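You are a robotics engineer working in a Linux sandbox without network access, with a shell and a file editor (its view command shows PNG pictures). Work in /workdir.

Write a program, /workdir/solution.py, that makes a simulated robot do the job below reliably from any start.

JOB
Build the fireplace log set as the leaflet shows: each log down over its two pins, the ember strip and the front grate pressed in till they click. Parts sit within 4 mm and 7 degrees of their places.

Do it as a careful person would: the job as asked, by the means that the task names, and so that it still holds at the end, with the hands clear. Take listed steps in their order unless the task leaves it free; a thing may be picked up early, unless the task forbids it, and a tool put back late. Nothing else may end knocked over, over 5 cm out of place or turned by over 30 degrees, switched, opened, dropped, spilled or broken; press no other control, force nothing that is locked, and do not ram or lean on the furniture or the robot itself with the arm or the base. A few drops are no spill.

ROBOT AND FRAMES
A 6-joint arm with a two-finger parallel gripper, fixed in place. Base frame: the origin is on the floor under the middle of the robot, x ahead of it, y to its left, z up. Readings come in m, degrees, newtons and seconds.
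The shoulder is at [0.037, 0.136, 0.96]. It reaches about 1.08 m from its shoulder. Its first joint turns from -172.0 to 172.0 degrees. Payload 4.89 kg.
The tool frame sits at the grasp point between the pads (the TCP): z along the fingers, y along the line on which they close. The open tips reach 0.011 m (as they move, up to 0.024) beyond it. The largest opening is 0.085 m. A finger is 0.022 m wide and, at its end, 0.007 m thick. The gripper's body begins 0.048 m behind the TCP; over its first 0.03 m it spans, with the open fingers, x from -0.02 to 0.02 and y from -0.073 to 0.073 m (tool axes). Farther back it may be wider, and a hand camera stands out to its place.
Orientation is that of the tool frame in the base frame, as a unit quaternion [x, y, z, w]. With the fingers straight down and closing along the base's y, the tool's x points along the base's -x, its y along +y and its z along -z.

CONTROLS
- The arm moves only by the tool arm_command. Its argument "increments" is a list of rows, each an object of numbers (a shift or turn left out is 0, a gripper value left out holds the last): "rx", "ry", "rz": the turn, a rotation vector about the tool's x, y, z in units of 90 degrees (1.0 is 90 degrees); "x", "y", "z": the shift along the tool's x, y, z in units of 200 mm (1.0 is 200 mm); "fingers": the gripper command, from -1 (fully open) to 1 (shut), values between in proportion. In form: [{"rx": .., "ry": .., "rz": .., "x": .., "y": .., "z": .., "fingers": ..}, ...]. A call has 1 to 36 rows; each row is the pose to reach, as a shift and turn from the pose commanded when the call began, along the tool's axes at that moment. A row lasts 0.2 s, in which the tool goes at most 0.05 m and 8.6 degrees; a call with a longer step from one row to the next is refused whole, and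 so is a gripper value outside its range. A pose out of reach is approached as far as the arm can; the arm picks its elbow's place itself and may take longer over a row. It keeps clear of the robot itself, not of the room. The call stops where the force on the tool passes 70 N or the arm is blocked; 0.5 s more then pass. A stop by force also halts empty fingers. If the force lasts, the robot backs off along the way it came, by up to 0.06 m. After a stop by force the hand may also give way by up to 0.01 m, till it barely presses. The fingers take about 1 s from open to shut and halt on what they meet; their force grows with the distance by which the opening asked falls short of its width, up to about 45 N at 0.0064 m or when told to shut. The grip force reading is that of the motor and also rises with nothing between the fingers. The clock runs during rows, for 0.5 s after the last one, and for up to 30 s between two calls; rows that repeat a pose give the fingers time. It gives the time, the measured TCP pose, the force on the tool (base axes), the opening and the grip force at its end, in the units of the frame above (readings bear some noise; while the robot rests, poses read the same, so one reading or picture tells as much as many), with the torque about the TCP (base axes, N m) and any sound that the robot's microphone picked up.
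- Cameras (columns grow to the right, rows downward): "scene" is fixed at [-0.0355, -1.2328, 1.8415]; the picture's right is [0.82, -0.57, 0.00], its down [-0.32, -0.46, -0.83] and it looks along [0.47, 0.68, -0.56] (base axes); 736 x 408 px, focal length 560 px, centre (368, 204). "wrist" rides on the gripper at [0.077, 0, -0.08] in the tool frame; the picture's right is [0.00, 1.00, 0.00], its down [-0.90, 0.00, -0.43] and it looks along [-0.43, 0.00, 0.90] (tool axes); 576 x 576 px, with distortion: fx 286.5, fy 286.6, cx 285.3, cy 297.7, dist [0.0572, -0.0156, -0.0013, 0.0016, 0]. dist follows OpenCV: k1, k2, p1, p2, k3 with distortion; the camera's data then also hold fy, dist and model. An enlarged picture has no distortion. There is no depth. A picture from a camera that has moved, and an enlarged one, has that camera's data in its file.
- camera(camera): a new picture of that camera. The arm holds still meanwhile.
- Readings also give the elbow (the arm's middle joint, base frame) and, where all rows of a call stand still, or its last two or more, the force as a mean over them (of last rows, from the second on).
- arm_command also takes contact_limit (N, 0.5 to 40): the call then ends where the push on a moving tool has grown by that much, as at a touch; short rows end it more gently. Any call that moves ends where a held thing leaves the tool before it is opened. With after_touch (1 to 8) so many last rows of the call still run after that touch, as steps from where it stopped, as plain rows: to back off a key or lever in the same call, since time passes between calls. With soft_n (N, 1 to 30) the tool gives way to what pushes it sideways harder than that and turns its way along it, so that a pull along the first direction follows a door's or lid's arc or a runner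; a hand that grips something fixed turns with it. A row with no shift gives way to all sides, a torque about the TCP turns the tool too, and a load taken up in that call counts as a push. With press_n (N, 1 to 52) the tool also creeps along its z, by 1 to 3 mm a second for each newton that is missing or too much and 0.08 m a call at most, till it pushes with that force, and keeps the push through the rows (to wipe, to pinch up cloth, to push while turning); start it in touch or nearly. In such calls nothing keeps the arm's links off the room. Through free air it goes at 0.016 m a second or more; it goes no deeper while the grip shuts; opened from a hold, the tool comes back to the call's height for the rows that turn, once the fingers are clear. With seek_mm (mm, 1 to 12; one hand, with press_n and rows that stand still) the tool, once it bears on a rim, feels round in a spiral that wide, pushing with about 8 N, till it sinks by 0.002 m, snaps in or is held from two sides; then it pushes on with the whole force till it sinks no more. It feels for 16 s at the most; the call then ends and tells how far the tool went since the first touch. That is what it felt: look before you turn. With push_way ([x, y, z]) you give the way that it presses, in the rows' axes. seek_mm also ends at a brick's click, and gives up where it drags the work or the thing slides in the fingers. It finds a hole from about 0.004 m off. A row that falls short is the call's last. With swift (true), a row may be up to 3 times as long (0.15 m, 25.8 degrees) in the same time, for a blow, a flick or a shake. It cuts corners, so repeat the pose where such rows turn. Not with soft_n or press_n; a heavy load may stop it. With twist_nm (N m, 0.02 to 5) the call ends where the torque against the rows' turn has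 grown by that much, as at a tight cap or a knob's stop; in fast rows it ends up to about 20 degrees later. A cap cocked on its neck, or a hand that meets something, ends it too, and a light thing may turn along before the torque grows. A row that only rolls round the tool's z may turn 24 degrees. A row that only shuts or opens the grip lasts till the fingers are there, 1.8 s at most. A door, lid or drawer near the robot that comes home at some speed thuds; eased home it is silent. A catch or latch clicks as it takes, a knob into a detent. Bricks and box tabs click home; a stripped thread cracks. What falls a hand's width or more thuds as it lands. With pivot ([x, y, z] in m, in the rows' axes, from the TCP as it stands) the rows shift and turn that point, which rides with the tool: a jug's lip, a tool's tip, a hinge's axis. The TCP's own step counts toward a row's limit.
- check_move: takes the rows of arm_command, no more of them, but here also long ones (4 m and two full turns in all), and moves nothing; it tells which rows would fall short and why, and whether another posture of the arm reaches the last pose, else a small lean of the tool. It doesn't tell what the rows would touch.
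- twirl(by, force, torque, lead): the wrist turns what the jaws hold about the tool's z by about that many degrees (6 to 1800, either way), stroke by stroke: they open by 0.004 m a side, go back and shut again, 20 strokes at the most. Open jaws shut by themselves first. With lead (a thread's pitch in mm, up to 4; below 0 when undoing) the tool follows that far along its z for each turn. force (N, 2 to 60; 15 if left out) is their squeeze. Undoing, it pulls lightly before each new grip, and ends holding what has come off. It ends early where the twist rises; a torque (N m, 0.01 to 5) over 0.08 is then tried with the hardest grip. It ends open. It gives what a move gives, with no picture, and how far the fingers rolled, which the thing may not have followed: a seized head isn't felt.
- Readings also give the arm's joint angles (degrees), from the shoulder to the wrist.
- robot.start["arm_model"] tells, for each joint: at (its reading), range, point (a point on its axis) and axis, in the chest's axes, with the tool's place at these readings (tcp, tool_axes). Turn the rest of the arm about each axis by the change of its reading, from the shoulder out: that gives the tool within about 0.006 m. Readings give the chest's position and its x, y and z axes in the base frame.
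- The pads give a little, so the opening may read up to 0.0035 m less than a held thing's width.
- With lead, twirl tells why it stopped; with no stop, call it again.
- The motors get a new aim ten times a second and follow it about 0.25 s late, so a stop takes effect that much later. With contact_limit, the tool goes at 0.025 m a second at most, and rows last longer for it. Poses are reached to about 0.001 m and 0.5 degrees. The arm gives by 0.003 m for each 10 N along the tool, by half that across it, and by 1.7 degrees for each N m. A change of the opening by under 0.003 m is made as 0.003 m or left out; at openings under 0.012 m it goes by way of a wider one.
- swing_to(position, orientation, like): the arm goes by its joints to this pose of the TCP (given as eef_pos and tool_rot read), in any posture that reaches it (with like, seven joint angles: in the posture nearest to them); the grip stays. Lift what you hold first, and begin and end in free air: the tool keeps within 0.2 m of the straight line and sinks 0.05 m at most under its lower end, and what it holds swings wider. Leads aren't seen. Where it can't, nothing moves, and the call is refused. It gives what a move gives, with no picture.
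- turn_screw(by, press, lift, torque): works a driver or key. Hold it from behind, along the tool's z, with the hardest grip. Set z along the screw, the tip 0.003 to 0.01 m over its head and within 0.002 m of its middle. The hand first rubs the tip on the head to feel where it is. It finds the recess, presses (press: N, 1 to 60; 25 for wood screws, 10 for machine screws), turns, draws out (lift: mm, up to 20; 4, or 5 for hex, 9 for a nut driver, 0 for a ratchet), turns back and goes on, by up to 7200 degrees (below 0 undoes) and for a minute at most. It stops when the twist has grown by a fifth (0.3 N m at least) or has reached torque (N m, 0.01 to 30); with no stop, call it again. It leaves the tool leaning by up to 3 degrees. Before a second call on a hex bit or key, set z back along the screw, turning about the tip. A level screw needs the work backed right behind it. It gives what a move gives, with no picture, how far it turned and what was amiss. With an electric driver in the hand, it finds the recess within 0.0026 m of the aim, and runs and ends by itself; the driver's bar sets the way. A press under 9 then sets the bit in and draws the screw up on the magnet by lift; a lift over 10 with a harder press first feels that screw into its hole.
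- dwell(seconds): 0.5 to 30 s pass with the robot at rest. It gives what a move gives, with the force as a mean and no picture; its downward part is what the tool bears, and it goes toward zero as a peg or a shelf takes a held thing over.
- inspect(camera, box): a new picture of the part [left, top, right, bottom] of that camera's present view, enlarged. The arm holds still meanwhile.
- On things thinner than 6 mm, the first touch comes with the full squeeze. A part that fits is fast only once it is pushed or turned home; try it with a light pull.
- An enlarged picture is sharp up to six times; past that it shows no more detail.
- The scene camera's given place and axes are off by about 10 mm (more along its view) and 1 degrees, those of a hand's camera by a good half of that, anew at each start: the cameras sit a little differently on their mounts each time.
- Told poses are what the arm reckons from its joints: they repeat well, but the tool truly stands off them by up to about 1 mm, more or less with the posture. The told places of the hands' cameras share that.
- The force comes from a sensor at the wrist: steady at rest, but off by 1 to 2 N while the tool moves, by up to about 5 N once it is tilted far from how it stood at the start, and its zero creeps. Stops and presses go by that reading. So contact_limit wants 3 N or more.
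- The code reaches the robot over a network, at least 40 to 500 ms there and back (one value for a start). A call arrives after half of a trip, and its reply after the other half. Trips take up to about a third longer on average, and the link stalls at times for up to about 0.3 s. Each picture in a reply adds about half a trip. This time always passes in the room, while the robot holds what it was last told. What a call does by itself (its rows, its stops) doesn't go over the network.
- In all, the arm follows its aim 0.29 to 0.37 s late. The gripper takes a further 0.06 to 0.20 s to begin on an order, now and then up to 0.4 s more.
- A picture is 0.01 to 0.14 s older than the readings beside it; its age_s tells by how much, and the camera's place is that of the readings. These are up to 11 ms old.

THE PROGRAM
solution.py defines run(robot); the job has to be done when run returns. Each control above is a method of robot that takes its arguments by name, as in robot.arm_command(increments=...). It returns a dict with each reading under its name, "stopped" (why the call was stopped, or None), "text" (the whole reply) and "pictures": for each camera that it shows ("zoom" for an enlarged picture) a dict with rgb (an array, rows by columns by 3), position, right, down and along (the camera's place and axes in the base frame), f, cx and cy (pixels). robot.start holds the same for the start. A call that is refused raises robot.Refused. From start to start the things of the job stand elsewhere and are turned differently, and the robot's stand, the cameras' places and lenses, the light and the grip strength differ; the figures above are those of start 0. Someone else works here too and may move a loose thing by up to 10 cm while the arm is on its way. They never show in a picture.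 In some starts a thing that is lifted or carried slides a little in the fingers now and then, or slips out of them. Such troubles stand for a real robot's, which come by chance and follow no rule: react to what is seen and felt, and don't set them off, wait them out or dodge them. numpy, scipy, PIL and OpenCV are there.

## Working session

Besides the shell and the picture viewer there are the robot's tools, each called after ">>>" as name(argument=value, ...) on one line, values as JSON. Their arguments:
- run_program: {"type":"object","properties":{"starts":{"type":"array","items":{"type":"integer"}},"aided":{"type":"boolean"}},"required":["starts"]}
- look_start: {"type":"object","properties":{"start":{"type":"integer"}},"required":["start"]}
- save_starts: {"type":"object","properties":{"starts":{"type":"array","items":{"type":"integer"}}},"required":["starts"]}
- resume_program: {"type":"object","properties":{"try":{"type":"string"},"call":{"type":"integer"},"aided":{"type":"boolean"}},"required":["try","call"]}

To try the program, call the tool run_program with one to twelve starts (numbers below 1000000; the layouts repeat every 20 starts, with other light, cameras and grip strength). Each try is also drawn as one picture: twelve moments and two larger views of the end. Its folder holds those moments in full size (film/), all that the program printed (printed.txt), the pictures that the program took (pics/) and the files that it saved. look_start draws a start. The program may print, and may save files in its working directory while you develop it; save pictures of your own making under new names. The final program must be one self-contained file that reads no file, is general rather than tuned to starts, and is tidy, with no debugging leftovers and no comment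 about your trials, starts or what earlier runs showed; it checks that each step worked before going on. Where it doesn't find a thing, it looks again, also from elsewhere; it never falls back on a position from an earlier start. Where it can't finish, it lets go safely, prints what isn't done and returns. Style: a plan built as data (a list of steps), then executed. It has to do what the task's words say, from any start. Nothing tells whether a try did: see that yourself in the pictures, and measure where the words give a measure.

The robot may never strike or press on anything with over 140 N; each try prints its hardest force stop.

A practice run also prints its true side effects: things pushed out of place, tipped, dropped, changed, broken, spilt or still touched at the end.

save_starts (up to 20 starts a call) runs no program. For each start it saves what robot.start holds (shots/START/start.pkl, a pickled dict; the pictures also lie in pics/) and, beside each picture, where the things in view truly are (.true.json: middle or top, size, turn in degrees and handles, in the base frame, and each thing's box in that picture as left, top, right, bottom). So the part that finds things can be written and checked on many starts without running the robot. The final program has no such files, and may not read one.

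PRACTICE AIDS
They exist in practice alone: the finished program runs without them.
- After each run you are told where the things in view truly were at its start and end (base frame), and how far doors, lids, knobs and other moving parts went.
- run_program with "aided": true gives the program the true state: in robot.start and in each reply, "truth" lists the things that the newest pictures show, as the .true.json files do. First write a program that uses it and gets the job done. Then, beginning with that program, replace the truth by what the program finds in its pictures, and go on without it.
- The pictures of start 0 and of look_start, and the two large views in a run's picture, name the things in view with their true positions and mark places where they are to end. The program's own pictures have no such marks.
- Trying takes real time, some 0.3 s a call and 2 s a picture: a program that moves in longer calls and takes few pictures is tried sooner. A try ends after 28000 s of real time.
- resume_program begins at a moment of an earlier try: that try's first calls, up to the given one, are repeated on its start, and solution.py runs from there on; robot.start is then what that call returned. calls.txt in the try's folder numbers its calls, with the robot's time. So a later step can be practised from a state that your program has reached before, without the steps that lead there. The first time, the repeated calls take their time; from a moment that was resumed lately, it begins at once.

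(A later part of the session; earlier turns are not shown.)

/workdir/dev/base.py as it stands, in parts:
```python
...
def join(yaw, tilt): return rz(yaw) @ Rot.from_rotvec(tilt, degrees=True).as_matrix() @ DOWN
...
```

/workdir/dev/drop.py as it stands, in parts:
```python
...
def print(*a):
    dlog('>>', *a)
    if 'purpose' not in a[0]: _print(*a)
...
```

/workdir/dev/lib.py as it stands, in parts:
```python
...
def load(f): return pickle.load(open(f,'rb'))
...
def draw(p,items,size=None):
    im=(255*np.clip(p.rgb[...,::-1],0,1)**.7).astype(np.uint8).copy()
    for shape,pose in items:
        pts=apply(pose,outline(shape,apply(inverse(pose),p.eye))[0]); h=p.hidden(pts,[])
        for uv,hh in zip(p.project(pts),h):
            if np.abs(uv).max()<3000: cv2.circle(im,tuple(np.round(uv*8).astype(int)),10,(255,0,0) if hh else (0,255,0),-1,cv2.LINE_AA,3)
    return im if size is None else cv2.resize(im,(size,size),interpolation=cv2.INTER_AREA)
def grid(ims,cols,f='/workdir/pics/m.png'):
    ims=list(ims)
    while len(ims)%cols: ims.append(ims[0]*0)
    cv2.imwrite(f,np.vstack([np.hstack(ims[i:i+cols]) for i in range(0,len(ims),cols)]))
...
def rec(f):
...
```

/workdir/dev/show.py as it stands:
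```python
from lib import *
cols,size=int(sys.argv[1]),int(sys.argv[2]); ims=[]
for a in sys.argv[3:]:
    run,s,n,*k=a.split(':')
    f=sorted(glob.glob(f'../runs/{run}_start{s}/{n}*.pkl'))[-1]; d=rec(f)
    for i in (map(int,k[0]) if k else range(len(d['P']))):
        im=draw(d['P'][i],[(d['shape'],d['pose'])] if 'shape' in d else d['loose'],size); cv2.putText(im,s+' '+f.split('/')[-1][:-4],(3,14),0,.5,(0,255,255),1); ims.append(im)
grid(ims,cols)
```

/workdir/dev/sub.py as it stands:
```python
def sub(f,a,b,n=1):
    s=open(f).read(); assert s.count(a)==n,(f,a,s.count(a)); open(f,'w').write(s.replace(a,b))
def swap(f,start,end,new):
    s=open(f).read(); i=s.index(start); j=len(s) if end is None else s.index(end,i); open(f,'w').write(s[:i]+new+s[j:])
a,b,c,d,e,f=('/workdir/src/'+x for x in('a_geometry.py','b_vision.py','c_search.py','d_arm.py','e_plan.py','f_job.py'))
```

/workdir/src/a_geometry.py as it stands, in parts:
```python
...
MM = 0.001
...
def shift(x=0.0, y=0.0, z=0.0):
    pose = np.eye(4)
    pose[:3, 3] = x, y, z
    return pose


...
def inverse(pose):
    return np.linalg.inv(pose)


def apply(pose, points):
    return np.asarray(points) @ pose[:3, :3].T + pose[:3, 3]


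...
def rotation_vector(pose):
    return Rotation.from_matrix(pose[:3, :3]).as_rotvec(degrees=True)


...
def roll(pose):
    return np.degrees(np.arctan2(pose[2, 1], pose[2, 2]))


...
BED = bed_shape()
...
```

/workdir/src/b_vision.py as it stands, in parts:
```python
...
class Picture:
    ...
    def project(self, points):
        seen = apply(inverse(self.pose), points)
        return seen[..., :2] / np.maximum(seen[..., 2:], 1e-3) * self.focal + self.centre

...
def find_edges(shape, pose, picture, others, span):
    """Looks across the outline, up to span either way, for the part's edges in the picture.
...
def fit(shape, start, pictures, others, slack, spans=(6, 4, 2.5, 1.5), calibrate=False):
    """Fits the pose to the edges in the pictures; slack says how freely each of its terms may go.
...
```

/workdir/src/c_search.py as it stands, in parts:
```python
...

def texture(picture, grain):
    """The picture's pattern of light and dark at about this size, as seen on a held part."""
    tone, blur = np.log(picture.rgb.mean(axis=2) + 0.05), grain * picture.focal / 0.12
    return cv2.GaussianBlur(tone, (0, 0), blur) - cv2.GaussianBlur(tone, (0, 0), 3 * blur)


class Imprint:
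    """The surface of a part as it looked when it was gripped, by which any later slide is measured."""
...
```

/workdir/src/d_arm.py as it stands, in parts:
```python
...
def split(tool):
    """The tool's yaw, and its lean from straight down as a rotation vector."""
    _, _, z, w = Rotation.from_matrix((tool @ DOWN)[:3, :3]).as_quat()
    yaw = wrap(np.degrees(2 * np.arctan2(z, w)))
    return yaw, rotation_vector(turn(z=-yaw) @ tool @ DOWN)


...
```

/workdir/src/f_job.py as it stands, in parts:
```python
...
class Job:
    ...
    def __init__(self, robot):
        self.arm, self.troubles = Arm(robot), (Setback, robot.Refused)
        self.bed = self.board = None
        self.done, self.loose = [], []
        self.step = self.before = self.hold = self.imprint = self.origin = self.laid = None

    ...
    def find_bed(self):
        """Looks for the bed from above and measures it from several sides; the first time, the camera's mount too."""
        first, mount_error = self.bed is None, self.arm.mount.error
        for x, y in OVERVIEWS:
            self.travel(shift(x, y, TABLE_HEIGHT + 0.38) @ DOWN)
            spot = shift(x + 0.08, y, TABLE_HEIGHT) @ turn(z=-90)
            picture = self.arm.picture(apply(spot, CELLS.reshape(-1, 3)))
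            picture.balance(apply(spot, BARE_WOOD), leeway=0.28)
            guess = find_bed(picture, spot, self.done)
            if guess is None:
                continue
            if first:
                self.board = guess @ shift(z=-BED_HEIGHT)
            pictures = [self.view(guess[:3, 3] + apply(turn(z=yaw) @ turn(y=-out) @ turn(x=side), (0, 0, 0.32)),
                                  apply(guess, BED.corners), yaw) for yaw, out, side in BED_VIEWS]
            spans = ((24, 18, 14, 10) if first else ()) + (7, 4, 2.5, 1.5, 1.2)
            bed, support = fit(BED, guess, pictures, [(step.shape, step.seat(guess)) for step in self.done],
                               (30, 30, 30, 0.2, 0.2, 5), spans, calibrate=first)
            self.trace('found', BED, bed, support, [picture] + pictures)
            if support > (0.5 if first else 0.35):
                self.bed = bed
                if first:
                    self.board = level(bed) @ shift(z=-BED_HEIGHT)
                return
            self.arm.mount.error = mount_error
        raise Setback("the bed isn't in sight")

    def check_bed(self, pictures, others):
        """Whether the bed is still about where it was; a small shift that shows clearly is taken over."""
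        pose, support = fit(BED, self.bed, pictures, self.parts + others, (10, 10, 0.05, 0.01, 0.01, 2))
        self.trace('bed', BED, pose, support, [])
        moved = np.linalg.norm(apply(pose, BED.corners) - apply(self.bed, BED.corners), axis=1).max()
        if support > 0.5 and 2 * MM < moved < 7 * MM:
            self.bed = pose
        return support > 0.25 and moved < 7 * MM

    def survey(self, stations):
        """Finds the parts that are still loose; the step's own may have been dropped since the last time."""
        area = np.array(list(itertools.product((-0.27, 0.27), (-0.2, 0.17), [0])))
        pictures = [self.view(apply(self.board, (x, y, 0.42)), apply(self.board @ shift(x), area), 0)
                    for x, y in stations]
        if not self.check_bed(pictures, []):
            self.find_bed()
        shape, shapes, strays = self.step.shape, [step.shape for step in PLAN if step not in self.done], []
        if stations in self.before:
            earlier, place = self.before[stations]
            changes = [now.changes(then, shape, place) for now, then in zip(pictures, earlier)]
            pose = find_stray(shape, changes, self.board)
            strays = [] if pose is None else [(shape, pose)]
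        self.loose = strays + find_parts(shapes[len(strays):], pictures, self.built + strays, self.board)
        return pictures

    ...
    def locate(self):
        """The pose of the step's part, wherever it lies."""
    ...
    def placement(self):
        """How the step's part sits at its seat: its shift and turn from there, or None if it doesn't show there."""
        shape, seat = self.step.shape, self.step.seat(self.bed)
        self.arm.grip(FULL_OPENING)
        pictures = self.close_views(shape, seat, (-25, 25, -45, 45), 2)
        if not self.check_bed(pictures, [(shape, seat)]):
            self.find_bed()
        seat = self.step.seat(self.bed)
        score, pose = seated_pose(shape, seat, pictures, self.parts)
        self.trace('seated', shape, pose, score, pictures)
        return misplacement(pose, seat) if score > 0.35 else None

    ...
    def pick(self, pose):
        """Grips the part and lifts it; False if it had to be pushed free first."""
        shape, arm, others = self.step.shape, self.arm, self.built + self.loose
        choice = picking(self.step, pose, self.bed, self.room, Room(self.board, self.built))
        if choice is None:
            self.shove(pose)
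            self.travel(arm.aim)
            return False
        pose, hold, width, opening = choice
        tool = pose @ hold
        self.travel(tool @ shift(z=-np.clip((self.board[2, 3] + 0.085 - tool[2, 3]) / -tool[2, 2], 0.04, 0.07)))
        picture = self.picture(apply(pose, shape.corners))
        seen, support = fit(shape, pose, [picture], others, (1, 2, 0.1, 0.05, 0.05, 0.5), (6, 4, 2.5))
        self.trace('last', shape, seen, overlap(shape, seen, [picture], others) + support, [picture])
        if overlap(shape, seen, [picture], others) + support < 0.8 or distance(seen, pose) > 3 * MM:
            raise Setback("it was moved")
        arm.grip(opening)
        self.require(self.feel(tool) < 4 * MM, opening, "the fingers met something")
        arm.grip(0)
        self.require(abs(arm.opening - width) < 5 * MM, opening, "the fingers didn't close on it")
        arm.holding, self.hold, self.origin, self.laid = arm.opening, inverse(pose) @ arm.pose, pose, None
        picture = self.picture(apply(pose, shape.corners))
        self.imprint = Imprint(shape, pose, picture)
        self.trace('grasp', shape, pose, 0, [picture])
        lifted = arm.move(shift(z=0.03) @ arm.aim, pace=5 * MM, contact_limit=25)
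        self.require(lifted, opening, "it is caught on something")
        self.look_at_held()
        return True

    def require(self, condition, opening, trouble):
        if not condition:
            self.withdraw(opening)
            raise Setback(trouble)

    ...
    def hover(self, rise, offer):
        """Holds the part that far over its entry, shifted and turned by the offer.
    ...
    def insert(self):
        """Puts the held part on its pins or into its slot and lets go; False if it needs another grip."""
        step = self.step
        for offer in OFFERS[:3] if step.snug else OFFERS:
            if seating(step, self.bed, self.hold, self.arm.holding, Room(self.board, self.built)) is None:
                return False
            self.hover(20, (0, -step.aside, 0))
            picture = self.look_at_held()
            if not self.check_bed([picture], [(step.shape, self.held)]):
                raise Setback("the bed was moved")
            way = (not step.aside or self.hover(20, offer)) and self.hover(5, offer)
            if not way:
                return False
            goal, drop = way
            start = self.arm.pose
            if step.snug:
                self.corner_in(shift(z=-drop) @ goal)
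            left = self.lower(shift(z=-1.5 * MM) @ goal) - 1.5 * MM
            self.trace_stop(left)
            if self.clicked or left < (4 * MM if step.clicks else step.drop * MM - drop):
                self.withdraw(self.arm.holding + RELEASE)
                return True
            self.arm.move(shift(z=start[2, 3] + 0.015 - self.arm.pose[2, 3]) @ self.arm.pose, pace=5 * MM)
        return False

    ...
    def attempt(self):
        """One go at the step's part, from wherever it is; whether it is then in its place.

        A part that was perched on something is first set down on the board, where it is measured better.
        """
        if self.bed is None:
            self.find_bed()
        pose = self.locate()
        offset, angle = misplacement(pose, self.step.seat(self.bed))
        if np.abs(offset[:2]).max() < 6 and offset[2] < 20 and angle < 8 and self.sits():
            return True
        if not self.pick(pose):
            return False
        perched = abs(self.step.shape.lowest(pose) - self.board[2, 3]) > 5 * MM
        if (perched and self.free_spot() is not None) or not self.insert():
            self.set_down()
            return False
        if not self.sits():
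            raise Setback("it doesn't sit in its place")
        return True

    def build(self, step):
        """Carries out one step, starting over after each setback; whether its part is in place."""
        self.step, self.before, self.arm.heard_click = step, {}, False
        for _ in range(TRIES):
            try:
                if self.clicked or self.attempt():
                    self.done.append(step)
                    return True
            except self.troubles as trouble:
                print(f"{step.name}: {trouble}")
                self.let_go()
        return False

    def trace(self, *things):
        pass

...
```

View /workdir/pics/m.png

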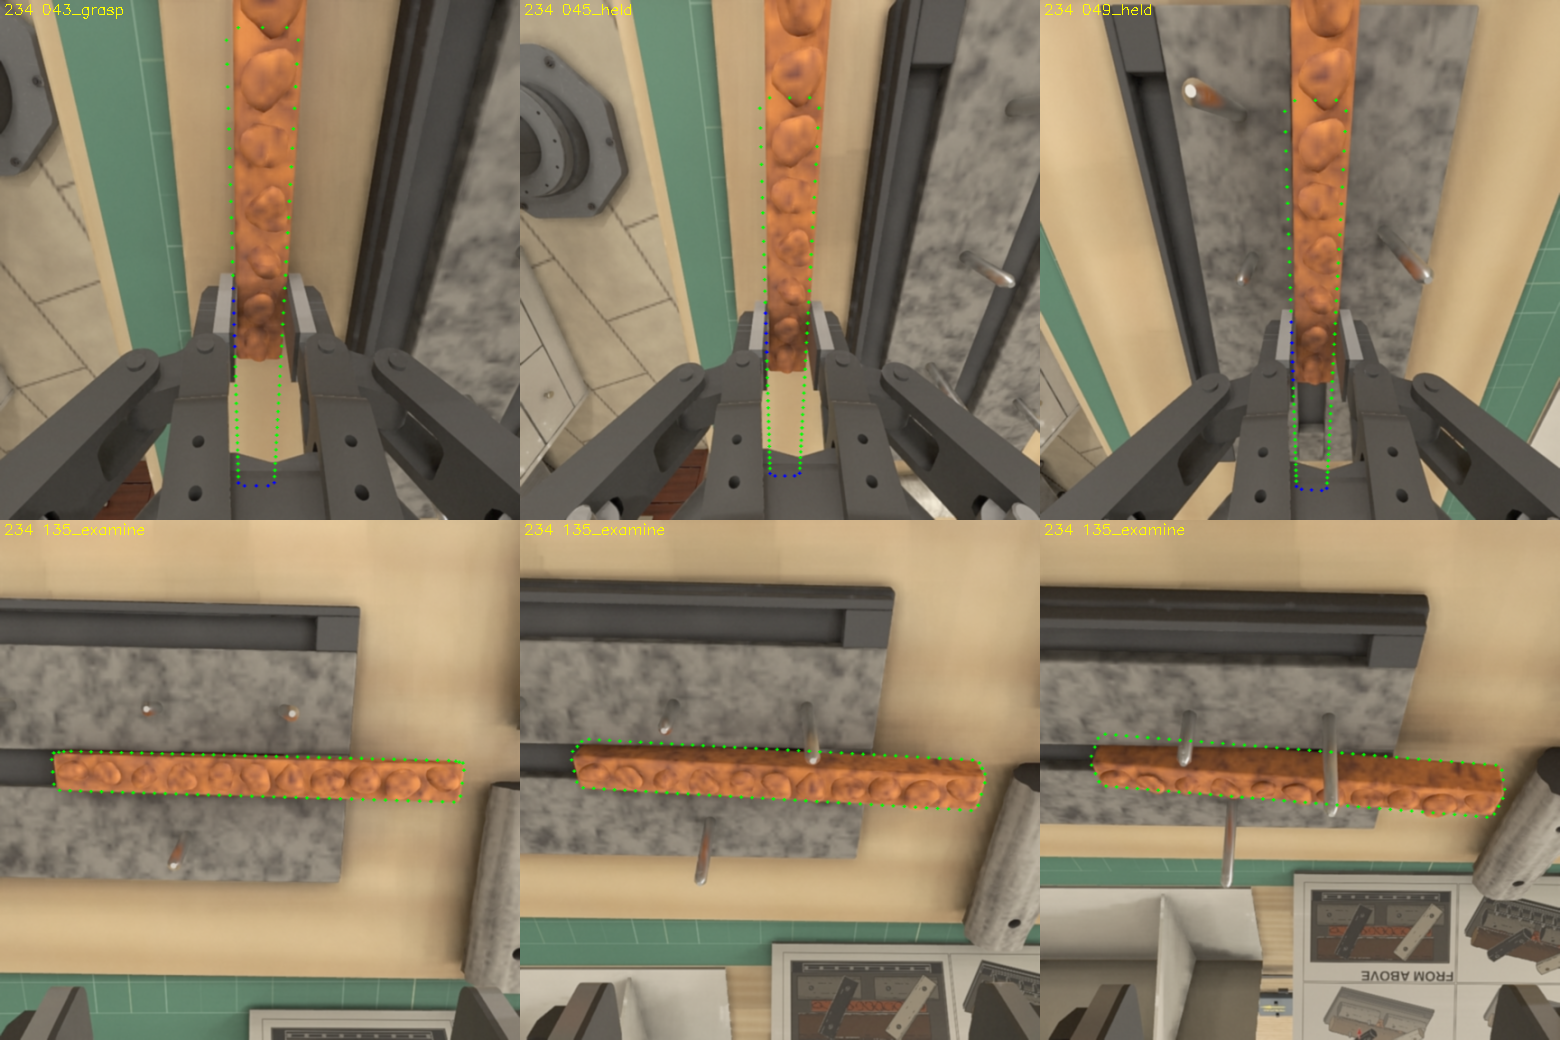

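```bash
cd /workdir/dev && python3 show.py 4 450 032:236:087 032:236:089 032:236:092_held 032:236:122 032:237:172 032:237:174 032:237:177 032:237:183 2>&1 | tail -2; sed -n '/^16[0-9] .*examine/,/^177 /p' ../runs/032_start237/dev.txt | cut -c1-160;  sed -n '/^202 /,+22p' ../runs/032_start237/dev.txt | cut -c1-160
```

```text
      ~~~~~~~~~~~~~~~~~~~~~~~~~~~~~~~~~~~~~~~~~~~~~~~~~~~~~^^^^
IndexError: list index out of range
202 383s held front log 0.66 [ 74.4 -23.3 100.5] h-0.0 p2.5 r-0.2 slid [0.2 0.  0.3] [-0.1  2.5 -0. ] w44.3
202 383s bed log bed 0.92 [-0.2  0.3 -0. ] h-0.2 p-0.0 r-0.0 
204   left 59.0 F [ 1.  -1.1  0.1] T [13.8 11.1  5. ] [ 75.1 -24.2  79.5] h-0.9 p0.2 r-0.0
205   left 58.4 F [ 0.9 -1.3  0.3] T [11.5  7.3  5. ] [ 75.2 -24.   78.9] h-0.8 p0.5 r-0.0
205   left 56.9 F [ 0.9 -1.3  0.3] T [11.5  7.3  5. ] [ 75.2 -24.   78.9] h-0.8 p0.5 r-0.0
206 392s lay front log 0.00 [  44.6 -120.3    0. ] h-0.1 p0.0 r-0.0 
210   feel 11.7 F [-0.5 -0.4 -0.5] tool [  42.1 -120.3   16.6] h0.2 p-8.3 r0.1 w 44.3
218 414s bed log bed 0.55 [ 1.6  0.6 -0. ] h-0.1 p-0.0 r-0.0 
218 survey front l 51,-118 r13 ; charred 289,-30 r-3 ; front g 358,0 r-0 ; birch l 218,31 r-0
224 425s examine front log 1.67 [  43.1 -120.4   -0.1] h0.2 p0.0 r0.4 
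227 435s last front log 1.66 [  43.1 -120.3   -0.1] h0.2 p0.0 r0.4 
232 444s grasp front log 0.00 [  43.1 -120.4   -0.1] h0.2 p0.0 r0.4 
234 447s held front log 0.97 [  43.3 -120.1   29.2] h0.3 p0.1 r0.3 slid [-0. -0.  0.] [-0.1  0.1  0. ] w44.3
237 452s held front log 0.83 [ 75.3 -24.4  99.9] h0.3 p0.1 r0.3 slid [0. 0. 0.] [-0. -0.  0.] w44.3
237 452s bed log bed 0.91 [-1.7 -0.5  0. ] h-0.2 p-0.0 r-0.0 
239   left 57.1 F [ 0.6 -0.   0.5] T [ 5.7 10.7  1. ] [ 75.1 -23.3  79.6] h0.0 p0.5 r0.3
240   left 56.0 F [0.7 0.4 1.3] T [-5.3 11.3  1. ] [ 75.4 -23.4  78.5] h0.1 p1.0 r0.3
241   left 55.5 F [1.1 0.3 0.4] T [ 0.7 12.   1. ] [ 75.5 -23.4  78. ] h0.3 p1.5 r0.4
241   left 54.0 F [1.1 0.3 0.4] T [ 0.7 12.   1. ] [ 75.5 -23.4  78. ] h0.3 p1.5 r0.4
244 464s held front log 0.79 [ 75.3 -23.7 100.4] h0.3 p1.3 r0.2 slid [ 0.2 -0.   0.1] [0.2 1.4 0. ] w44.3
244 464s bed log bed 0.82 [-0.2 -0.1 -0. ] h0.0 p0.0 r0.0 
246   left 56.6 F [ 0.7 -0.2  0.9] T [ 6.  15.7  1. ] [ 74.7 -23.6  79.1] h-0.0 p0.6 r0.1
247   left 56.1 F [ 0.8 -0.2  0.9] T [ 1.7 10.9  2. ] [ 75.  -23.6  78.6] h0.0 p1.1 r0.2
```

View /workdir/pics/m.png

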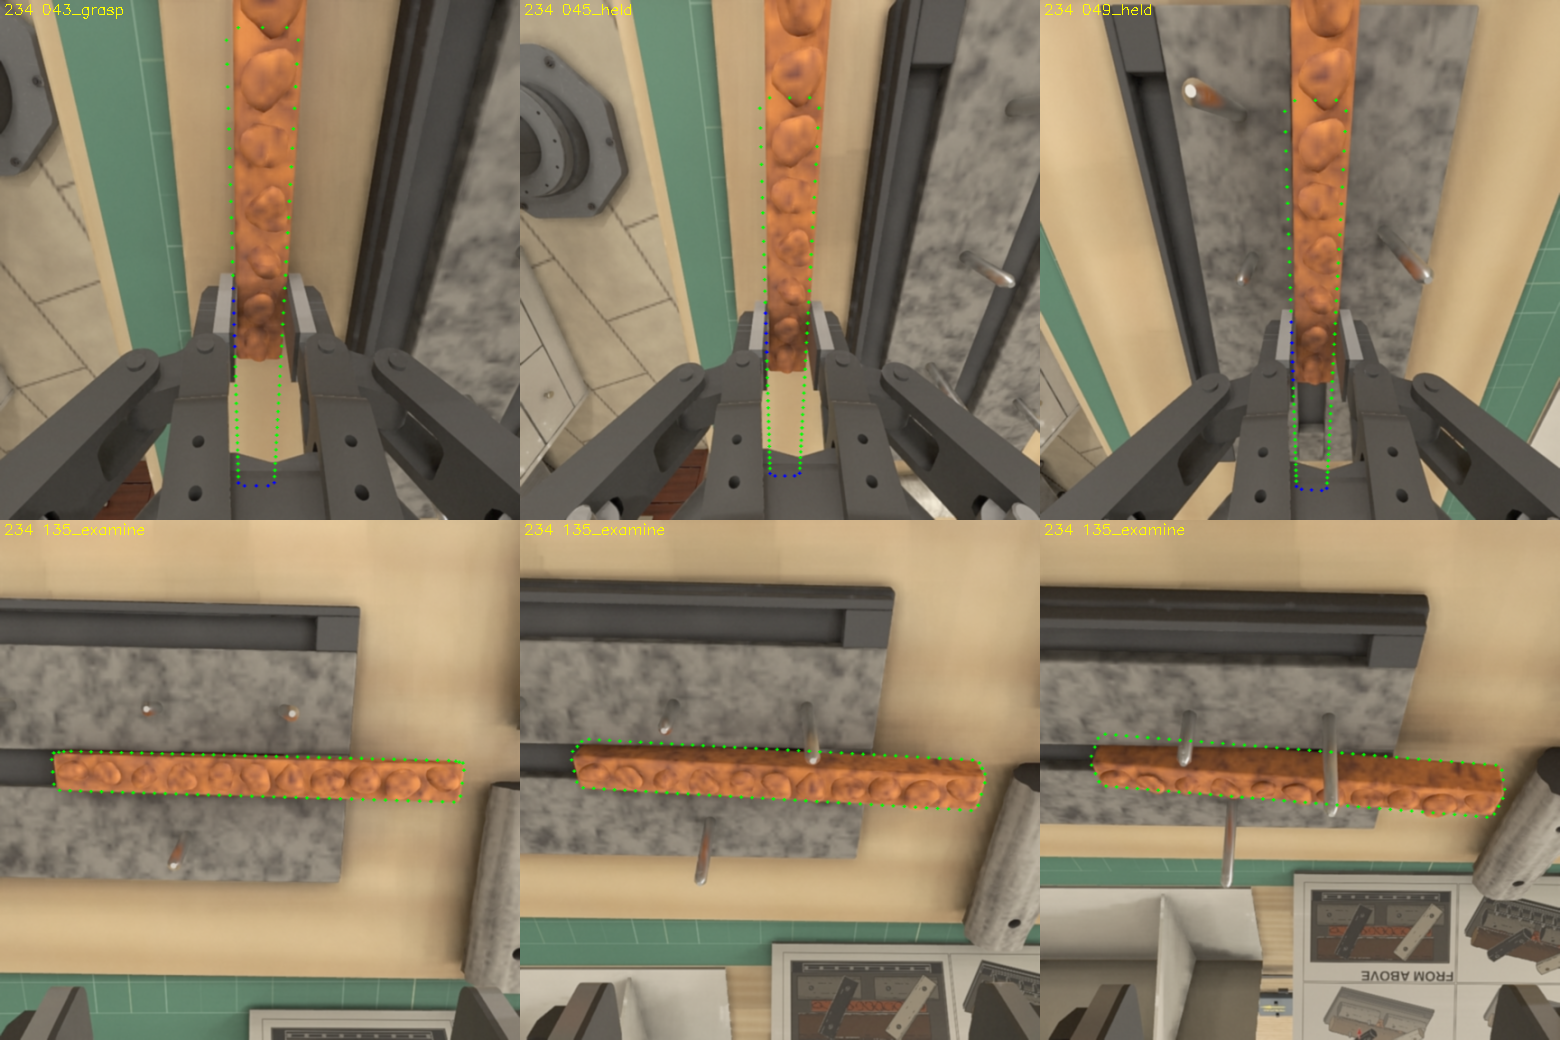

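```bash
cd /workdir && grep -v "^.*survey" runs/032_start237/dev.txt | awk '$1+0>=100 && $1+0<=178 || $1+0>=246 && $1+0<=300' | cut -c1-150; ls runs/032_start237/*.pkl | xargs -n1 basename | sed -n 14,40p | tr '\n' ' '
```

```text
104 197s bed log bed 0.61 [ 0.3  0.5 -0. ] h0.0 p-0.0 r0.0 
110 209s examine front log 1.77 [-255.3   79.2   -0.3] h90.0 p0.0 r-0.4 
113 216s last front log 1.78 [-255.4   78.9   -0.3] h90.0 p0.0 r-0.4 
118 225s grasp front log 0.00 [-255.3   79.2   -0.3] h90.0 p0.0 r-0.4 
120 228s held front log 0.95 [-255.1   79.6   29. ] h90.0 p0.2 r-0.3 slid [-0.  0. -0.] [0.1 0.1 0. ] w44.3
123 235s held front log 0.72 [-74.6 -24.1 100.1] h179.9 p0.1 r0.1 slid [0. 0. 0.] [ 0. -0. -0.] w44.3
123 235s bed log bed 0.75 [-2.5 -0.6  0. ] h-0.0 p0.0 r0.0 
126   left 0.4 F [ 0.3 -1.   3. ] T [9.5 7.4 3. ] [-73.8 -23.7  22.4] h179.9 p0.1 r-0.2
134 261s bed log bed 0.90 [ 1.8  0.5 -0. ] h0.1 p0.0 r0.0 
134 261s seated front log 0.79 [-73.4 -24.1  19.9] h-0.4 p0.1 r-0.2 
139 268s bed log bed 0.49 [-0.4  1.5 -0. ] h0.2 p0.0 r0.0 
145 280s examine front log 1.73 [-262.7  -75.4   -0. ] h90.0 p0.0 r0.1 
148 285s last front log 1.71 [-262.7  -75.8   -0.1] h90.0 p0.0 r0.0 
153 294s grasp front log 0.00 [-262.7  -75.4   -0. ] h90.0 p0.0 r0.1 
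155 297s held front log 0.99 [-262.8  -75.9   29.5] h90.0 p0.1 r0.1 slid [-0.  0.  0.] [0.1 0.1 0. ] w44.3
158 304s held front log 0.80 [ 74.8 -24.6 100.1] h-0.2 p-0.0 r-0.0 slid [0. 0. 0.] [-0. -0. -0.] w44.3
158 304s bed log bed 0.93 [-2.4  0.8  0. ] h0.2 p0.0 r0.0 
160   left 56.7 F [ 0.8 -0.1  0. ] T [4.5 7.7 1. ] [ 75.5 -24.4  79.2] h-0.1 p0.5 r-0.1
161   left 55.6 F [ 0.8 -0.4  0.4] T [ 5.3  4.7 -1. ] [ 75.7 -24.   78.1] h-0.2 p1.0 r-0.1
162   left 55.1 F [0.7 0.1 0.3] T [6.4 5.6 0. ] [ 75.7 -24.   77.6] h-0.0 p1.6 r0.0
162   left 53.6 F [0.7 0.1 0.3] T [6.4 5.6 0. ] [ 75.7 -24.   77.6] h-0.0 p1.6 r0.0
165 317s held front log 0.77 [ 75.5 -23.6 100.1] h0.0 p1.2 r-0.0 slid [ 0.6 -0.  -0.3] [ 0.   1.2 -0. ] w44.3
165 317s bed log bed 0.84 [-0.  -0.1 -0. ] h-0.2 p-0.0 r-0.0 
167   left 55.8 F [0.4 0.3 0.5] T [2.3 4.9 1. ] [ 75.1 -24.2  78.3] h0.1 p0.5 r-0.1
168   left 55.4 F [0.4 0.4 0.5] T [-0.6  6.1  0. ] [ 75.2 -24.2  77.9] h0.1 p1.0 r0.1
168   left 53.9 F [0.4 0.4 0.5] T [-0.6  6.1  0. ] [ 75.2 -24.2  77.9] h0.1 p1.0 r0.1
171 327s held front log 0.75 [ 75.5 -24.1  99.8] h0.3 p0.4 r-0.0 slid [ 0.1 -0.  -0.1] [-0.   0.6 -0. ] w44.3
171 327s bed log bed 0.87 [-0.2 -0.1 -0. ] h-0.4 p-0.0 r-0.0 
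173   left 56.0 F [ 0.9 -0.4  0.8] T [4.5 7.7 1. ] [ 74.7 -22.4  78.5] h0.4 p0.6 r-0.2
174   left 55.6 F [0.7 0.1 0.5] T [2.3 3.9 0. ] [ 75.1 -21.9  78.1] h0.5 p1.1 r-0.0
174   left 54.1 F [0.7 0.1 0.5] T [2.3 3.9 0. ] [ 75.1 -21.9  78.1] h0.5 p1.1 r-0.0
177 338s held front log 0.72 [ 76.1 -23.5  96. ] h-0.0 p0.2 r-0.2 slid [ 0.8 -0.  -4. ] [-0.1  0.4 -0. ] w44.3
177 338s bed log bed 0.87 [-0.2 -0.2 -0. ] h-0.4 p-0.0 r-0.0 
246   left 56.6 F [ 0.7 -0.2  0.9] T [ 6.  15.7  1. ] [ 74.7 -23.6  79.1] h-0.0 p0.6 r0.1
247   left 56.1 F [ 0.8 -0.2  0.9] T [ 1.7 10.9  2. ] [ 75.  -23.6  78.6] h0.0 p1.1 r0.2
247   left 54.6 F [ 0.8 -0.2  0.9] T [ 1.7 10.9  2. ] [ 75.  -23.6  78.6] h0.0 p1.1 r0.2
250 474s held front log 0.77 [ 75.  -23.6 100.6] h0.1 p0.8 r0.1 slid [-0.1 -0.   0.1] [-0.   0.9 -0. ] w44.3
250 474s bed log bed 0.91 [-0.3  0.1 -0. ] h-0.1 p-0.0 r-0.0 
252   left 57.0 F [ 1.6 -0.2  0.5] T [-3.1 15.2  1. ] [ 75.1 -21.9  79.5] h0.3 p0.5 r0.1
253   left 56.2 F [ 1.  -0.1  0.6] T [-3.5  8.2  2. ] [ 75.4 -21.6  78.7] h0.4 p0.9 r0.2
253   left 54.7 F [ 1.  -0.1  0.6] T [-3.5  8.2  2. ] [ 75.4 -21.6  78.7] h0.4 p0.9 r0.2
256 484s held front log 0.75 [ 75.1 -23.9 100.2] h-0.0 p0.7 r0.2 slid [0.2 0.  0.2] [ 0.1  0.9 -0. ] w44.3
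256 484s bed log bed 0.92 [-0.3 -0.  -0. ] h0.1 p0.0 r0.0 
259   left 56.5 F [1.4 0.3 0.8] T [-3.3 12.2  0. ] [ 74.9 -25.4  79. ] h179.9 p-0.8 r-0.1
260   left 56.2 F [0.9 0.1 0.9] T [-0.6  7.   0. ] [ 75.1 -25.5  78.7] h-180.0 p-1.3 r-0.1
260   left 54.7 F [0.9 0.1 0.9] T [-0.6  7.   0. ] [ 75.1 -25.5  78.7] h-180.0 p-1.3 r-0.1
263 501s held front log 0.71 [ 74.4 -23.4  99.8] h-179.9 p-0.9 r0.1 slid [ 0.4 -0.  -0.3] [ 0.1 -1.2  0. ] w44.3
263 501s bed log bed 0.53 [ 4.8 -0.2 -0. ] h0.4 p0.0 r0.0 
267   left -0.0 F [ 0.7 -0.5  1.1] T [ 9.9 12.4 -1. ] [ 76.1 -23.7  24. ] h0.1 p-0.1 r0.2
275 533s bed log bed 0.88 [ 0.7  0.3 -0. ] h-0.3 p-0.0 r-0.0 
275 533s seated front log 0.72 [ 75.7 -24.3  19.9] h-0.1 p-0.1 r0.3 
280 541s bed log bed 0.47 [ 0.2  1.1 -0. ] h-0.2 p-0.0 r-0.0 
286 549s examine birch log 1.45 [214.7  29.5  -6.3] h89.7 p0.0 r0.9 
289 558s last birch log 1.29 [214.6  29.2  -6.3] h89.8 p0.0 r0.9 
294 568s grasp birch log 0.00 [214.7  29.5  -6.3] h89.7 p0.0 r0.9 
296 570s held birch log 0.92 [214.9  29.6  23.4] h89.7 p0.1 r1.0 slid [-0.  0. -0.] [ 0.1  0.1 -0. ] w32.8
299 576s held birch log 0.88 [-82.   11.8  94.8] h52.9 p0.3 r0.2 slid [-0.  0.  0.] [ 0.  0. -0.] w32.8
299 576s bed log bed 0.94 [ 0.9  0.  -0. ] h-0.2 p-0.0 r-0.0 
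099_seated.pkl 104_survey.pkl 110_examine.pkl 113_last.pkl 118_grasp.pkl 120_held.pkl 123_held.pkl 134_seated.pkl 139_survey.pkl 145_examine.pkl 148_last.pkl 153_grasp.pkl 155_held.pkl 158_held.pkl 165_held.pkl 171_held.pkl 177_held.pkl 183_held.pkl 189_held.pkl 195_held.pkl 202_held.pkl 218_survey.pkl 224_examine.pkl 227_last.pkl 232_grasp.pkl 234_held.pkl 237_held.pkl 
```

```bash
cd /workdir/dev && cat > t35.py <<'E'
from lib import *
import re
for run in sorted(glob.glob('../runs/029_*')+glob.glob('../runs/03[12]_*')):
    d=load(sorted(glob.glob(run+'/*found.pkl'))[0]); e=d['error']; L=open(run+'/dev.txt').read().split('\n')
    off={'held':[],'survey':[],'seated':[]}
    for i,l in enumerate(L):
        m=re.search(r' bed log bed (\S+) \[(.*?)\] h(\S+)',l)
        if m:
            k='held' if ' held ' in L[i-1] and L[i-1].split()[0]==l.split()[0] else 'survey' if 'survey' in L[i+1] else 'seated'
            off[k].append([float(x) for x in m[2].split()][:2])
    print(run[-12:],'z %.1f'%(d['pose'][2,3]*1e3),'mount',e[:3,3]*1e3,rotation_vector(e),*[f"{k} {np.abs(v).max(0)}" for k,v in off.items() if v])
E
python3 t35.py; python3 show.py 4 450 032:237:024 032:237:123 2>&1 | tail -1; ls ../runs/032_start237/*found*
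```

```text
029_start200 z 769.1 mount [-1.47 -2.42 -3.07] [ 0.27 -0.39 -0.42] held [2.1 0.6] survey [1.  0.5] seated [2.5 0.5]
029_start204 z 769.6 mount [ 4.1  -1.43  9.77] [-0.14 -0.21  0.18] held [2.5 0.4] survey [2.3 0.6] seated [0.6 0.3]
029_start206 z 769.6 mount [  0.86   1.03 -10.12] [-0.25 -0.04  0.29] held [0.7 0.9] survey [0.4 0.4] seated [0.4 0.8]
029_start207 z 769.3 mount [2.17 1.23 6.31] [ 0.02 -0.53 -0.06] held [0.6 1.3] survey [0.4 1.3] seated [0.7 0.9]
029_start212 z 769.8 mount [-0.98 -7.43  0.18] [-0.06  0.7   0.03] held [2.8 0.7] survey [3.  0.5] seated [0.9 0.4]
029_start213 z 768.8 mount [-1.03 -2.78  5.45] [ 0.25 -0.3  -0.24] held [0.8 0.6] survey [0.3 0.5] seated [0.6 0.4]
029_start215 z 770.1 mount [10.44 -1.53  5.9 ] [ 0.26 -0.06 -0.03] held [2.  0.7] survey [2.5 0.6] seated [2.1 0.5]
029_start219 z 769.0 mount [-2.11  1.31 -2.8 ] [-0.26 -0.39 -0.69] held [2.3 0.7] survey [2.3 0.5] seated [1.  0.5]
031_start109 z 769.4 mount [1.22 3.39 6.36] [-0.27 -0.08 -0.05] held [0.1 0. ] survey [3.1 4. ]
031_start110 z 770.8 mount [ 1.69 -5.45  5.13] [-0.05  0.4   0.09] held [4.8 0.5] survey [3.6 0.5] seated [3.3 0.5]
031_start114 z 770.2 mount [  4.59   1.13 -13.18] [-0.53  0.32 -0.02] held [0.3 1. ] survey [0.7 0.5] seated [0.4 0.4]
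031_start116 z 770.0 mount [1.51 0.48 1.72] [-0.75  0.07 -0.01] held [3.6 0.5] survey [3.2 0.5] seated [1.  0.4]
031_start117 z 769.0 mount [-1.3   3.5   1.09] [-0.03 -0.86  0.36] held [0.6 0.7] survey [0.5 0.8] seated [0.5 0.4]
031_start120 z 769.7 mount [ 0.19  1.16 10.36] [-0.09  0.3  -0.03] held [2.8 0.9] survey [2.9 0.5] seated [0.6 0.3]
032_start221 z 769.5 mount [ 2.4   0.61 -0.01] [0.36 0.18 0.03] held [3.1 0.6] survey [2.9 0.4] seated [0.7 0.3]
032_start222 z 768.9 mount [-2.37 -0.05  1.1 ] [ 0.12  0.22 -0.11] held [0.4 0.7] survey [0.4 0.7] seated [0.5 0.4]
032_start223 z 770.3 mount [-0.52 -0.71  9.31] [-0.54 -0.25 -0.32] held [2.2 0.6] survey [2.5 0.5] seated [0.8 0.4]
032_start225 z 769.8 mount [ 0.49 -3.92 -4.85] [0.19 0.16 0.04] held [2.8 0.6] survey [0.4 0.4] seated [3.3 0.2]
032_start228 z 769.0 mount [ 4.04 -1.66 -0.65] [ 0.24 -0.61  0.32] held [2.  0.7] survey [2.4 0.5] seated [2.5 0.5]
032_start229 z 770.1 mount [-1.28 -7.27  4.31] [ 0.07 -0.32 -0.25] held [1.4 0.8] survey [0.5 0.3] seated [0.8 0.3]
032_start230 z 769.5 mount [-2.76  2.57  0.49] [-0.29 -0.09 -0.4 ] held [0.5 0.6] survey [0.5 0.4] seated [0.5 0.5]
032_start231 z 769.7 mount [-4.12  0.63 -1.51] [-0.03  0.2  -0.59] held [1.1 0.7] survey [0.5 0.2] seated [0.6 0.2]
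032_start234 z 770.3 mount [ -5.22  -0.19 -11.88] [0.05 0.32 0.03] held [0.6 0.8] survey [0.7 4.6] seated [0.4 0.5]
032_start236 z 769.9 mount [ 1.34 -2.73 -5.86] [-0.22  0.26 -0.25] held [0.9 0.5] survey [0.6 0.4] seated [0.5 0.3]
032_start237 z 770.4 mount [ 0.14  3.39 11.86] [-0.35  0.03  0.18] held [4.8 0.9] survey [1.6 1.5] seated [1.8 0.8]
032_start238 z 769.6 mount [-1.12 -4.05  8.72] [-0.31 -0.05 -0.24] held [0.4 0.6] survey [0.4 0.5] seated [0.5 0.4]
../runs/032_start237/024_found.pkl
```

```bash
cd /workdir/dev && python3 - <<'E'
import glob,re
for run in sorted(glob.glob('../runs/029_*')+glob.glob('../runs/032_*')):
    L=open(run+'/dev.txt').read().split('\n'); out=[]
    for i,l in enumerate(L):
        m=re.search(r' bed log bed (\S+) \[(.*?)\] h(\S+)',l)
        if m and abs(float(m[2].split()[0]))>1.5:
            n=l.split()[0]; k=L[i-1] if ' held ' in L[i-1] and L[i-1].split()[0]==n else L[i+1]
            out.append(f"{n}:{'survey' if 'survey' in k else ' '.join(k.split()[2:4])} {m[2].split()[0]} ({m[1]})")
    print(run[-12:],out)
E
cat > t36.py <<'E'
from lib import *
ims=[]
for a in sys.argv[1:]:
    d=rec(sorted(glob.glob(f'../runs/{a}*.pkl'))[-1]); p=d['P'][0]; o=d['built'][1:]+[(d['shape'],d['pose'])]
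    pose,s=fit(BED,d['bed'],[p],o,(10,10,.05,.01,.01,2)); print(a,(inverse(d['bed'])@pose)[:3,3]*1e3,s)
    pts,pl,w=find_edges(BED,d['bed'],p,o,6*MM); c=np.abs(pl@(inverse(p.pose)@d['bed'])[:3,0])>.3
    miss=(apply(inverse(p.pose)@d['bed'],pts)*pl).sum(1)/MM
    print(np.c_[pts[c]*1e3,miss[c],w[c]].round(1)[::2].tolist())
    im=draw(p,[])
    for uv in p.project(apply(d['bed'],pts)): cv2.circle(im,tuple(np.round(uv*8).astype(int)),8,(0,255,0),-1,cv2.LINE_AA,3)
    ims.append(cv2.resize(im,(800,800)))
grid(ims,2)
E
python3 t36.py 032_start237/123 032_start237/158
```

```text
029_start200 ['171:held front -2.1 (0.98)', '182:seated front 2.5 (0.87)']
029_start204 ['207:survey -2.1 (0.60)', '226:held charred 2.5 (0.99)', '240:survey -2.3 (0.59)', '321:held front 1.7 (0.83)']
029_start206 []
029_start207 []
029_start212 ['102:survey -1.9 (0.62)', '121:held back 2.4 (0.89)', '137:survey -2.5 (0.67)', '156:held front 2.7 (0.82)', '172:survey -3. (0.66)', '191:held front 2.7 (0.89)', '207:survey -2.6 (0.62)', '226:held birch 2.3 (0.65)', '240:survey -2.4 (0.61)', '259:held charred 2.5 (0.70)', '273:survey -2.4 (0.63)', '293:held front 2.8 (0.80)']
029_start213 []
029_start215 ['203:survey -2.1 (0.58)', '222:held birch 1.8 (0.96)', '231:seated birch 2.1 (0.97)', '236:survey -2.5 (0.55)', '255:held charred 1.9 (0.94)', '269:survey -2. (0.56)', '322:held front 2. (0.79)']
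029_start219 ['132:survey -2.3 (0.67)', '151:held front 2.3 (0.90)', '167:survey -2.3 (0.64)', '186:held front 1.9 (0.93)']
032_start221 ['233:survey -2.9 (0.54)', '252:held charred 2.8 (0.70)', '266:survey -2.9 (0.54)', '286:held front 3.1 (0.80)']
032_start222 []
032_start223 ['184:survey -1.6 (0.63)', '217:survey -2.5 (0.66)', '236:held charred 2.2 (0.97)']
032_start225 ['175:held front -2.8 (0.91)', '186:seated front 3.3 (0.82)']
032_start228 ['105:survey -1.8 (0.64)', '140:survey -2.1 (0.60)', '170:seated front 2.5 (0.87)', '175:survey -2.4 (0.58)', '194:held birch 2. (0.90)', '208:survey -2. (0.59)', '227:held charred 1.7 (0.88)', '236:seated charred 2.2 (0.95)', '241:survey -2.2 (0.61)']
032_start229 []
032_start230 []
032_start231 []
032_start234 []
032_start236 []
032_start237 ['123:held front -2.5 (0.75)', '134:seated front 1.8 (0.90)', '158:held front -2.4 (0.93)', '218:survey 1.6 (0.55)', '237:held front -1.7 (0.91)', '263:held front 4.8 (0.53)']
032_start238 []
032_start237/123 [-2.42 -0.57  0.  ] 0.7478523241100037
[[-147.0, 72.0, 0.0, 0.2, 0.2], [-147.0, 60.0, 0.0, 0.1, 0.2], [-58.2, 48.0, 60.0, -1.8, 0.2], [-51.8, 49.9, 51.0, 2.7, 0.3], [-56.6, 50.8, 60.0, -2.1, 0.4]]
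032_start237/158 [-2.42  0.8   0.  ] 0.9328683742275791
[[71.8, 49.9, 57.0, -2.1, 0.6], [78.2, 46.2, 57.0, 1.8, 0.7], [76.6, 50.8, 60.0, 2.8, 0.5]]
```

View /workdir/pics/m.png

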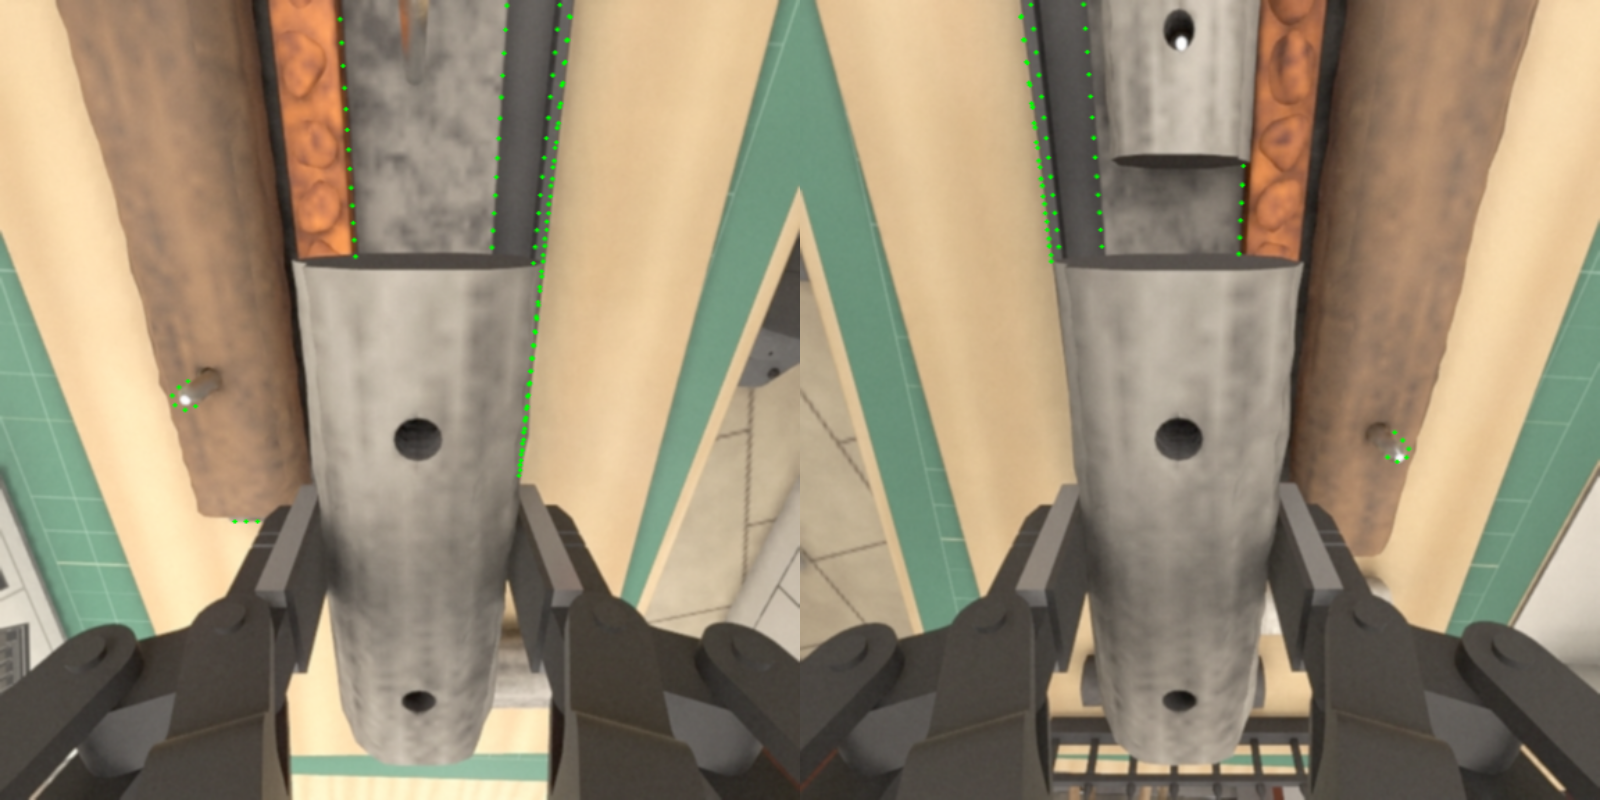

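```bash
cd /workdir/dev && python3 - <<'E'
from sub import *
swap(f,'    def check_bed(self, pictures, others):','    def survey(self, stations):','''    def bed_stands(self, pictures, others, along, across):
        """Whether the pictures show the bed where it was measured, to within so many mm along and across it."""
        pose, support = fit(BED, self.bed, pictures, self.parts + others, (10, 10, 0.05, 0.01, 0.01, 2))
        self.trace('bed', BED, pose, support, [])
        x, y, _ = np.abs(apply(inverse(self.bed) @ pose, BED.corners) - BED.corners).max(axis=0) / MM
        return support > 0.25 and x < along and y < across

''')
sub(f,'if not self.check_bed(pictures, []):','if not self.bed_stands(pictures, [], along=4.5, across=2):')
sub(f,'if not self.check_bed(pictures, [(shape, seat)]):','if not self.bed_stands(pictures, [(shape, seat)], along=2, across=2):')
sub(f,'if not self.check_bed([picture], [(step.shape, self.held)]):','if not self.bed_stands([picture], [(step.shape, self.held)], along=8, across=5):')
sub(f,'''            self.hover(20, (0, -step.aside, 0))
''','''            self.hover(20, (0, -step.aside, 0))
            self.bed_in_doubt = True
''')
sub(f,'''        if self.bed is None:
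            self.find_bed()
        pose = self.locate()
''','''        if self.bed_in_doubt:
            self.find_bed()
        pose = self.locate()
''')
sub(f,'''                self.bed = bed
''','''                self.bed, self.bed_in_doubt = bed, False
''')
sub(f,'''        self.bed = self.board = None
''','''        self.bed, self.board, self.bed_in_doubt = None, None, True
''')
sub(f,'''                    self.done.append(step)
''','''                    self.done.append(step)
                    self.bed_in_doubt = False
''')
sub(f,'''        arm.holding, self.hold, self.origin, self.laid = arm.opening, inverse(pose) @ arm.pose, pose, None
        picture = self.picture(apply(pose, shape.corners))
        self.imprint = Imprint(shape, pose, picture)
        self.trace('grasp', shape, pose, 0, [picture])
''','''        picture = self.picture(apply(pose, shape.corners))
        self.trace('grasp', shape, pose, 0, [picture])
        self.require(not shifted_along(shape, pose, picture, others), opening, "it was moved along its length")
        arm.holding, self.hold, self.origin, self.laid = arm.opening, inverse(pose) @ arm.pose, pose, None
        self.imprint = Imprint(shape, pose, picture)
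''')
sub(c,'''def texture(picture, grain):
''','''def shifted_along(shape, pose, picture, others):
    """Whether an upright part clearly lies elsewhere along its length, as its holes or else its ends show."""
    if abs(roll(pose)) > 20:
        return False
    measure, margin = (hole_contrast, 0.6) if len(shape.holes) else (overlap, 0.025)
    shifts = np.arange(-110, 111, 2)
    scores = np.array([measure(shape, pose @ shift(x * MM), [picture], others) for x in shifts])
    return scores.max() > scores[np.abs(shifts) <= 4].max() + margin


def texture(picture, grain):
''')
E
sed -n '/def find_bed(self)/,/def bed_stands/p' ../src/f_job.py; python3 - <<'E'
import glob,re,collections,numpy as np
D=collections.defaultdict(list)
for run in sorted(glob.glob('../runs/029_*')+glob.glob('../runs/03[12]_*')):
    for l in open(run+'/dev.txt'):
        m=re.search(r' held (\w+ \w+) (\S+) ',l)
        if m: D[m[1]].append(float(m[2]))
for k,v in D.items(): print(k,len(v),np.sort(v)[:8],np.median(v))
E
python3 show.py 4 450 032:236:087 032:236:089 032:236:092_held 032:234:217
```

```text
    def find_bed(self):
        """Looks for the bed from above and measures it from several sides; the first time, the camera's mount too."""
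        first, mount_error = self.bed is None, self.arm.mount.error
        for x, y in OVERVIEWS:
            self.travel(shift(x, y, TABLE_HEIGHT + 0.38) @ DOWN)
            spot = shift(x + 0.08, y, TABLE_HEIGHT) @ turn(z=-90)
            picture = self.arm.picture(apply(spot, CELLS.reshape(-1, 3)))
            picture.balance(apply(spot, BARE_WOOD), leeway=0.28)
            guess = find_bed(picture, spot, self.done)
            if guess is None:
                continue
            if first:
                self.board = guess @ shift(z=-BED_HEIGHT)
            pictures = [self.view(guess[:3, 3] + apply(turn(z=yaw) @ turn(y=-out) @ turn(x=side), (0, 0, 0.32)),
                                  apply(guess, BED.corners), yaw) for yaw, out, side in BED_VIEWS]
            spans = ((24, 18, 14, 10) if first else ()) + (7, 4, 2.5, 1.5, 1.2)
            bed, support = fit(BED, guess, pictures, [(step.shape, step.seat(guess)) for step in self.done],
                               (30, 30, 30, 0.2, 0.2, 5), spans, calibrate=first)
            self.trace('found', BED, bed, support, [picture] + pictures)
            if support > (0.5 if first else 0.35):
                self.bed, self.bed_in_doubt = bed, False
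                if first:
                    self.board = level(bed) @ shift(z=-BED_HEIGHT)
                return
            self.arm.mount.error = mount_error
        raise Setback("the bed isn't in sight")

    def bed_stands(self, pictures, others, along, across):Traceback (most recent call last):
  File "<stdin>", line 6, in <module>
ValueError: could not convert string to float: 'the'
```

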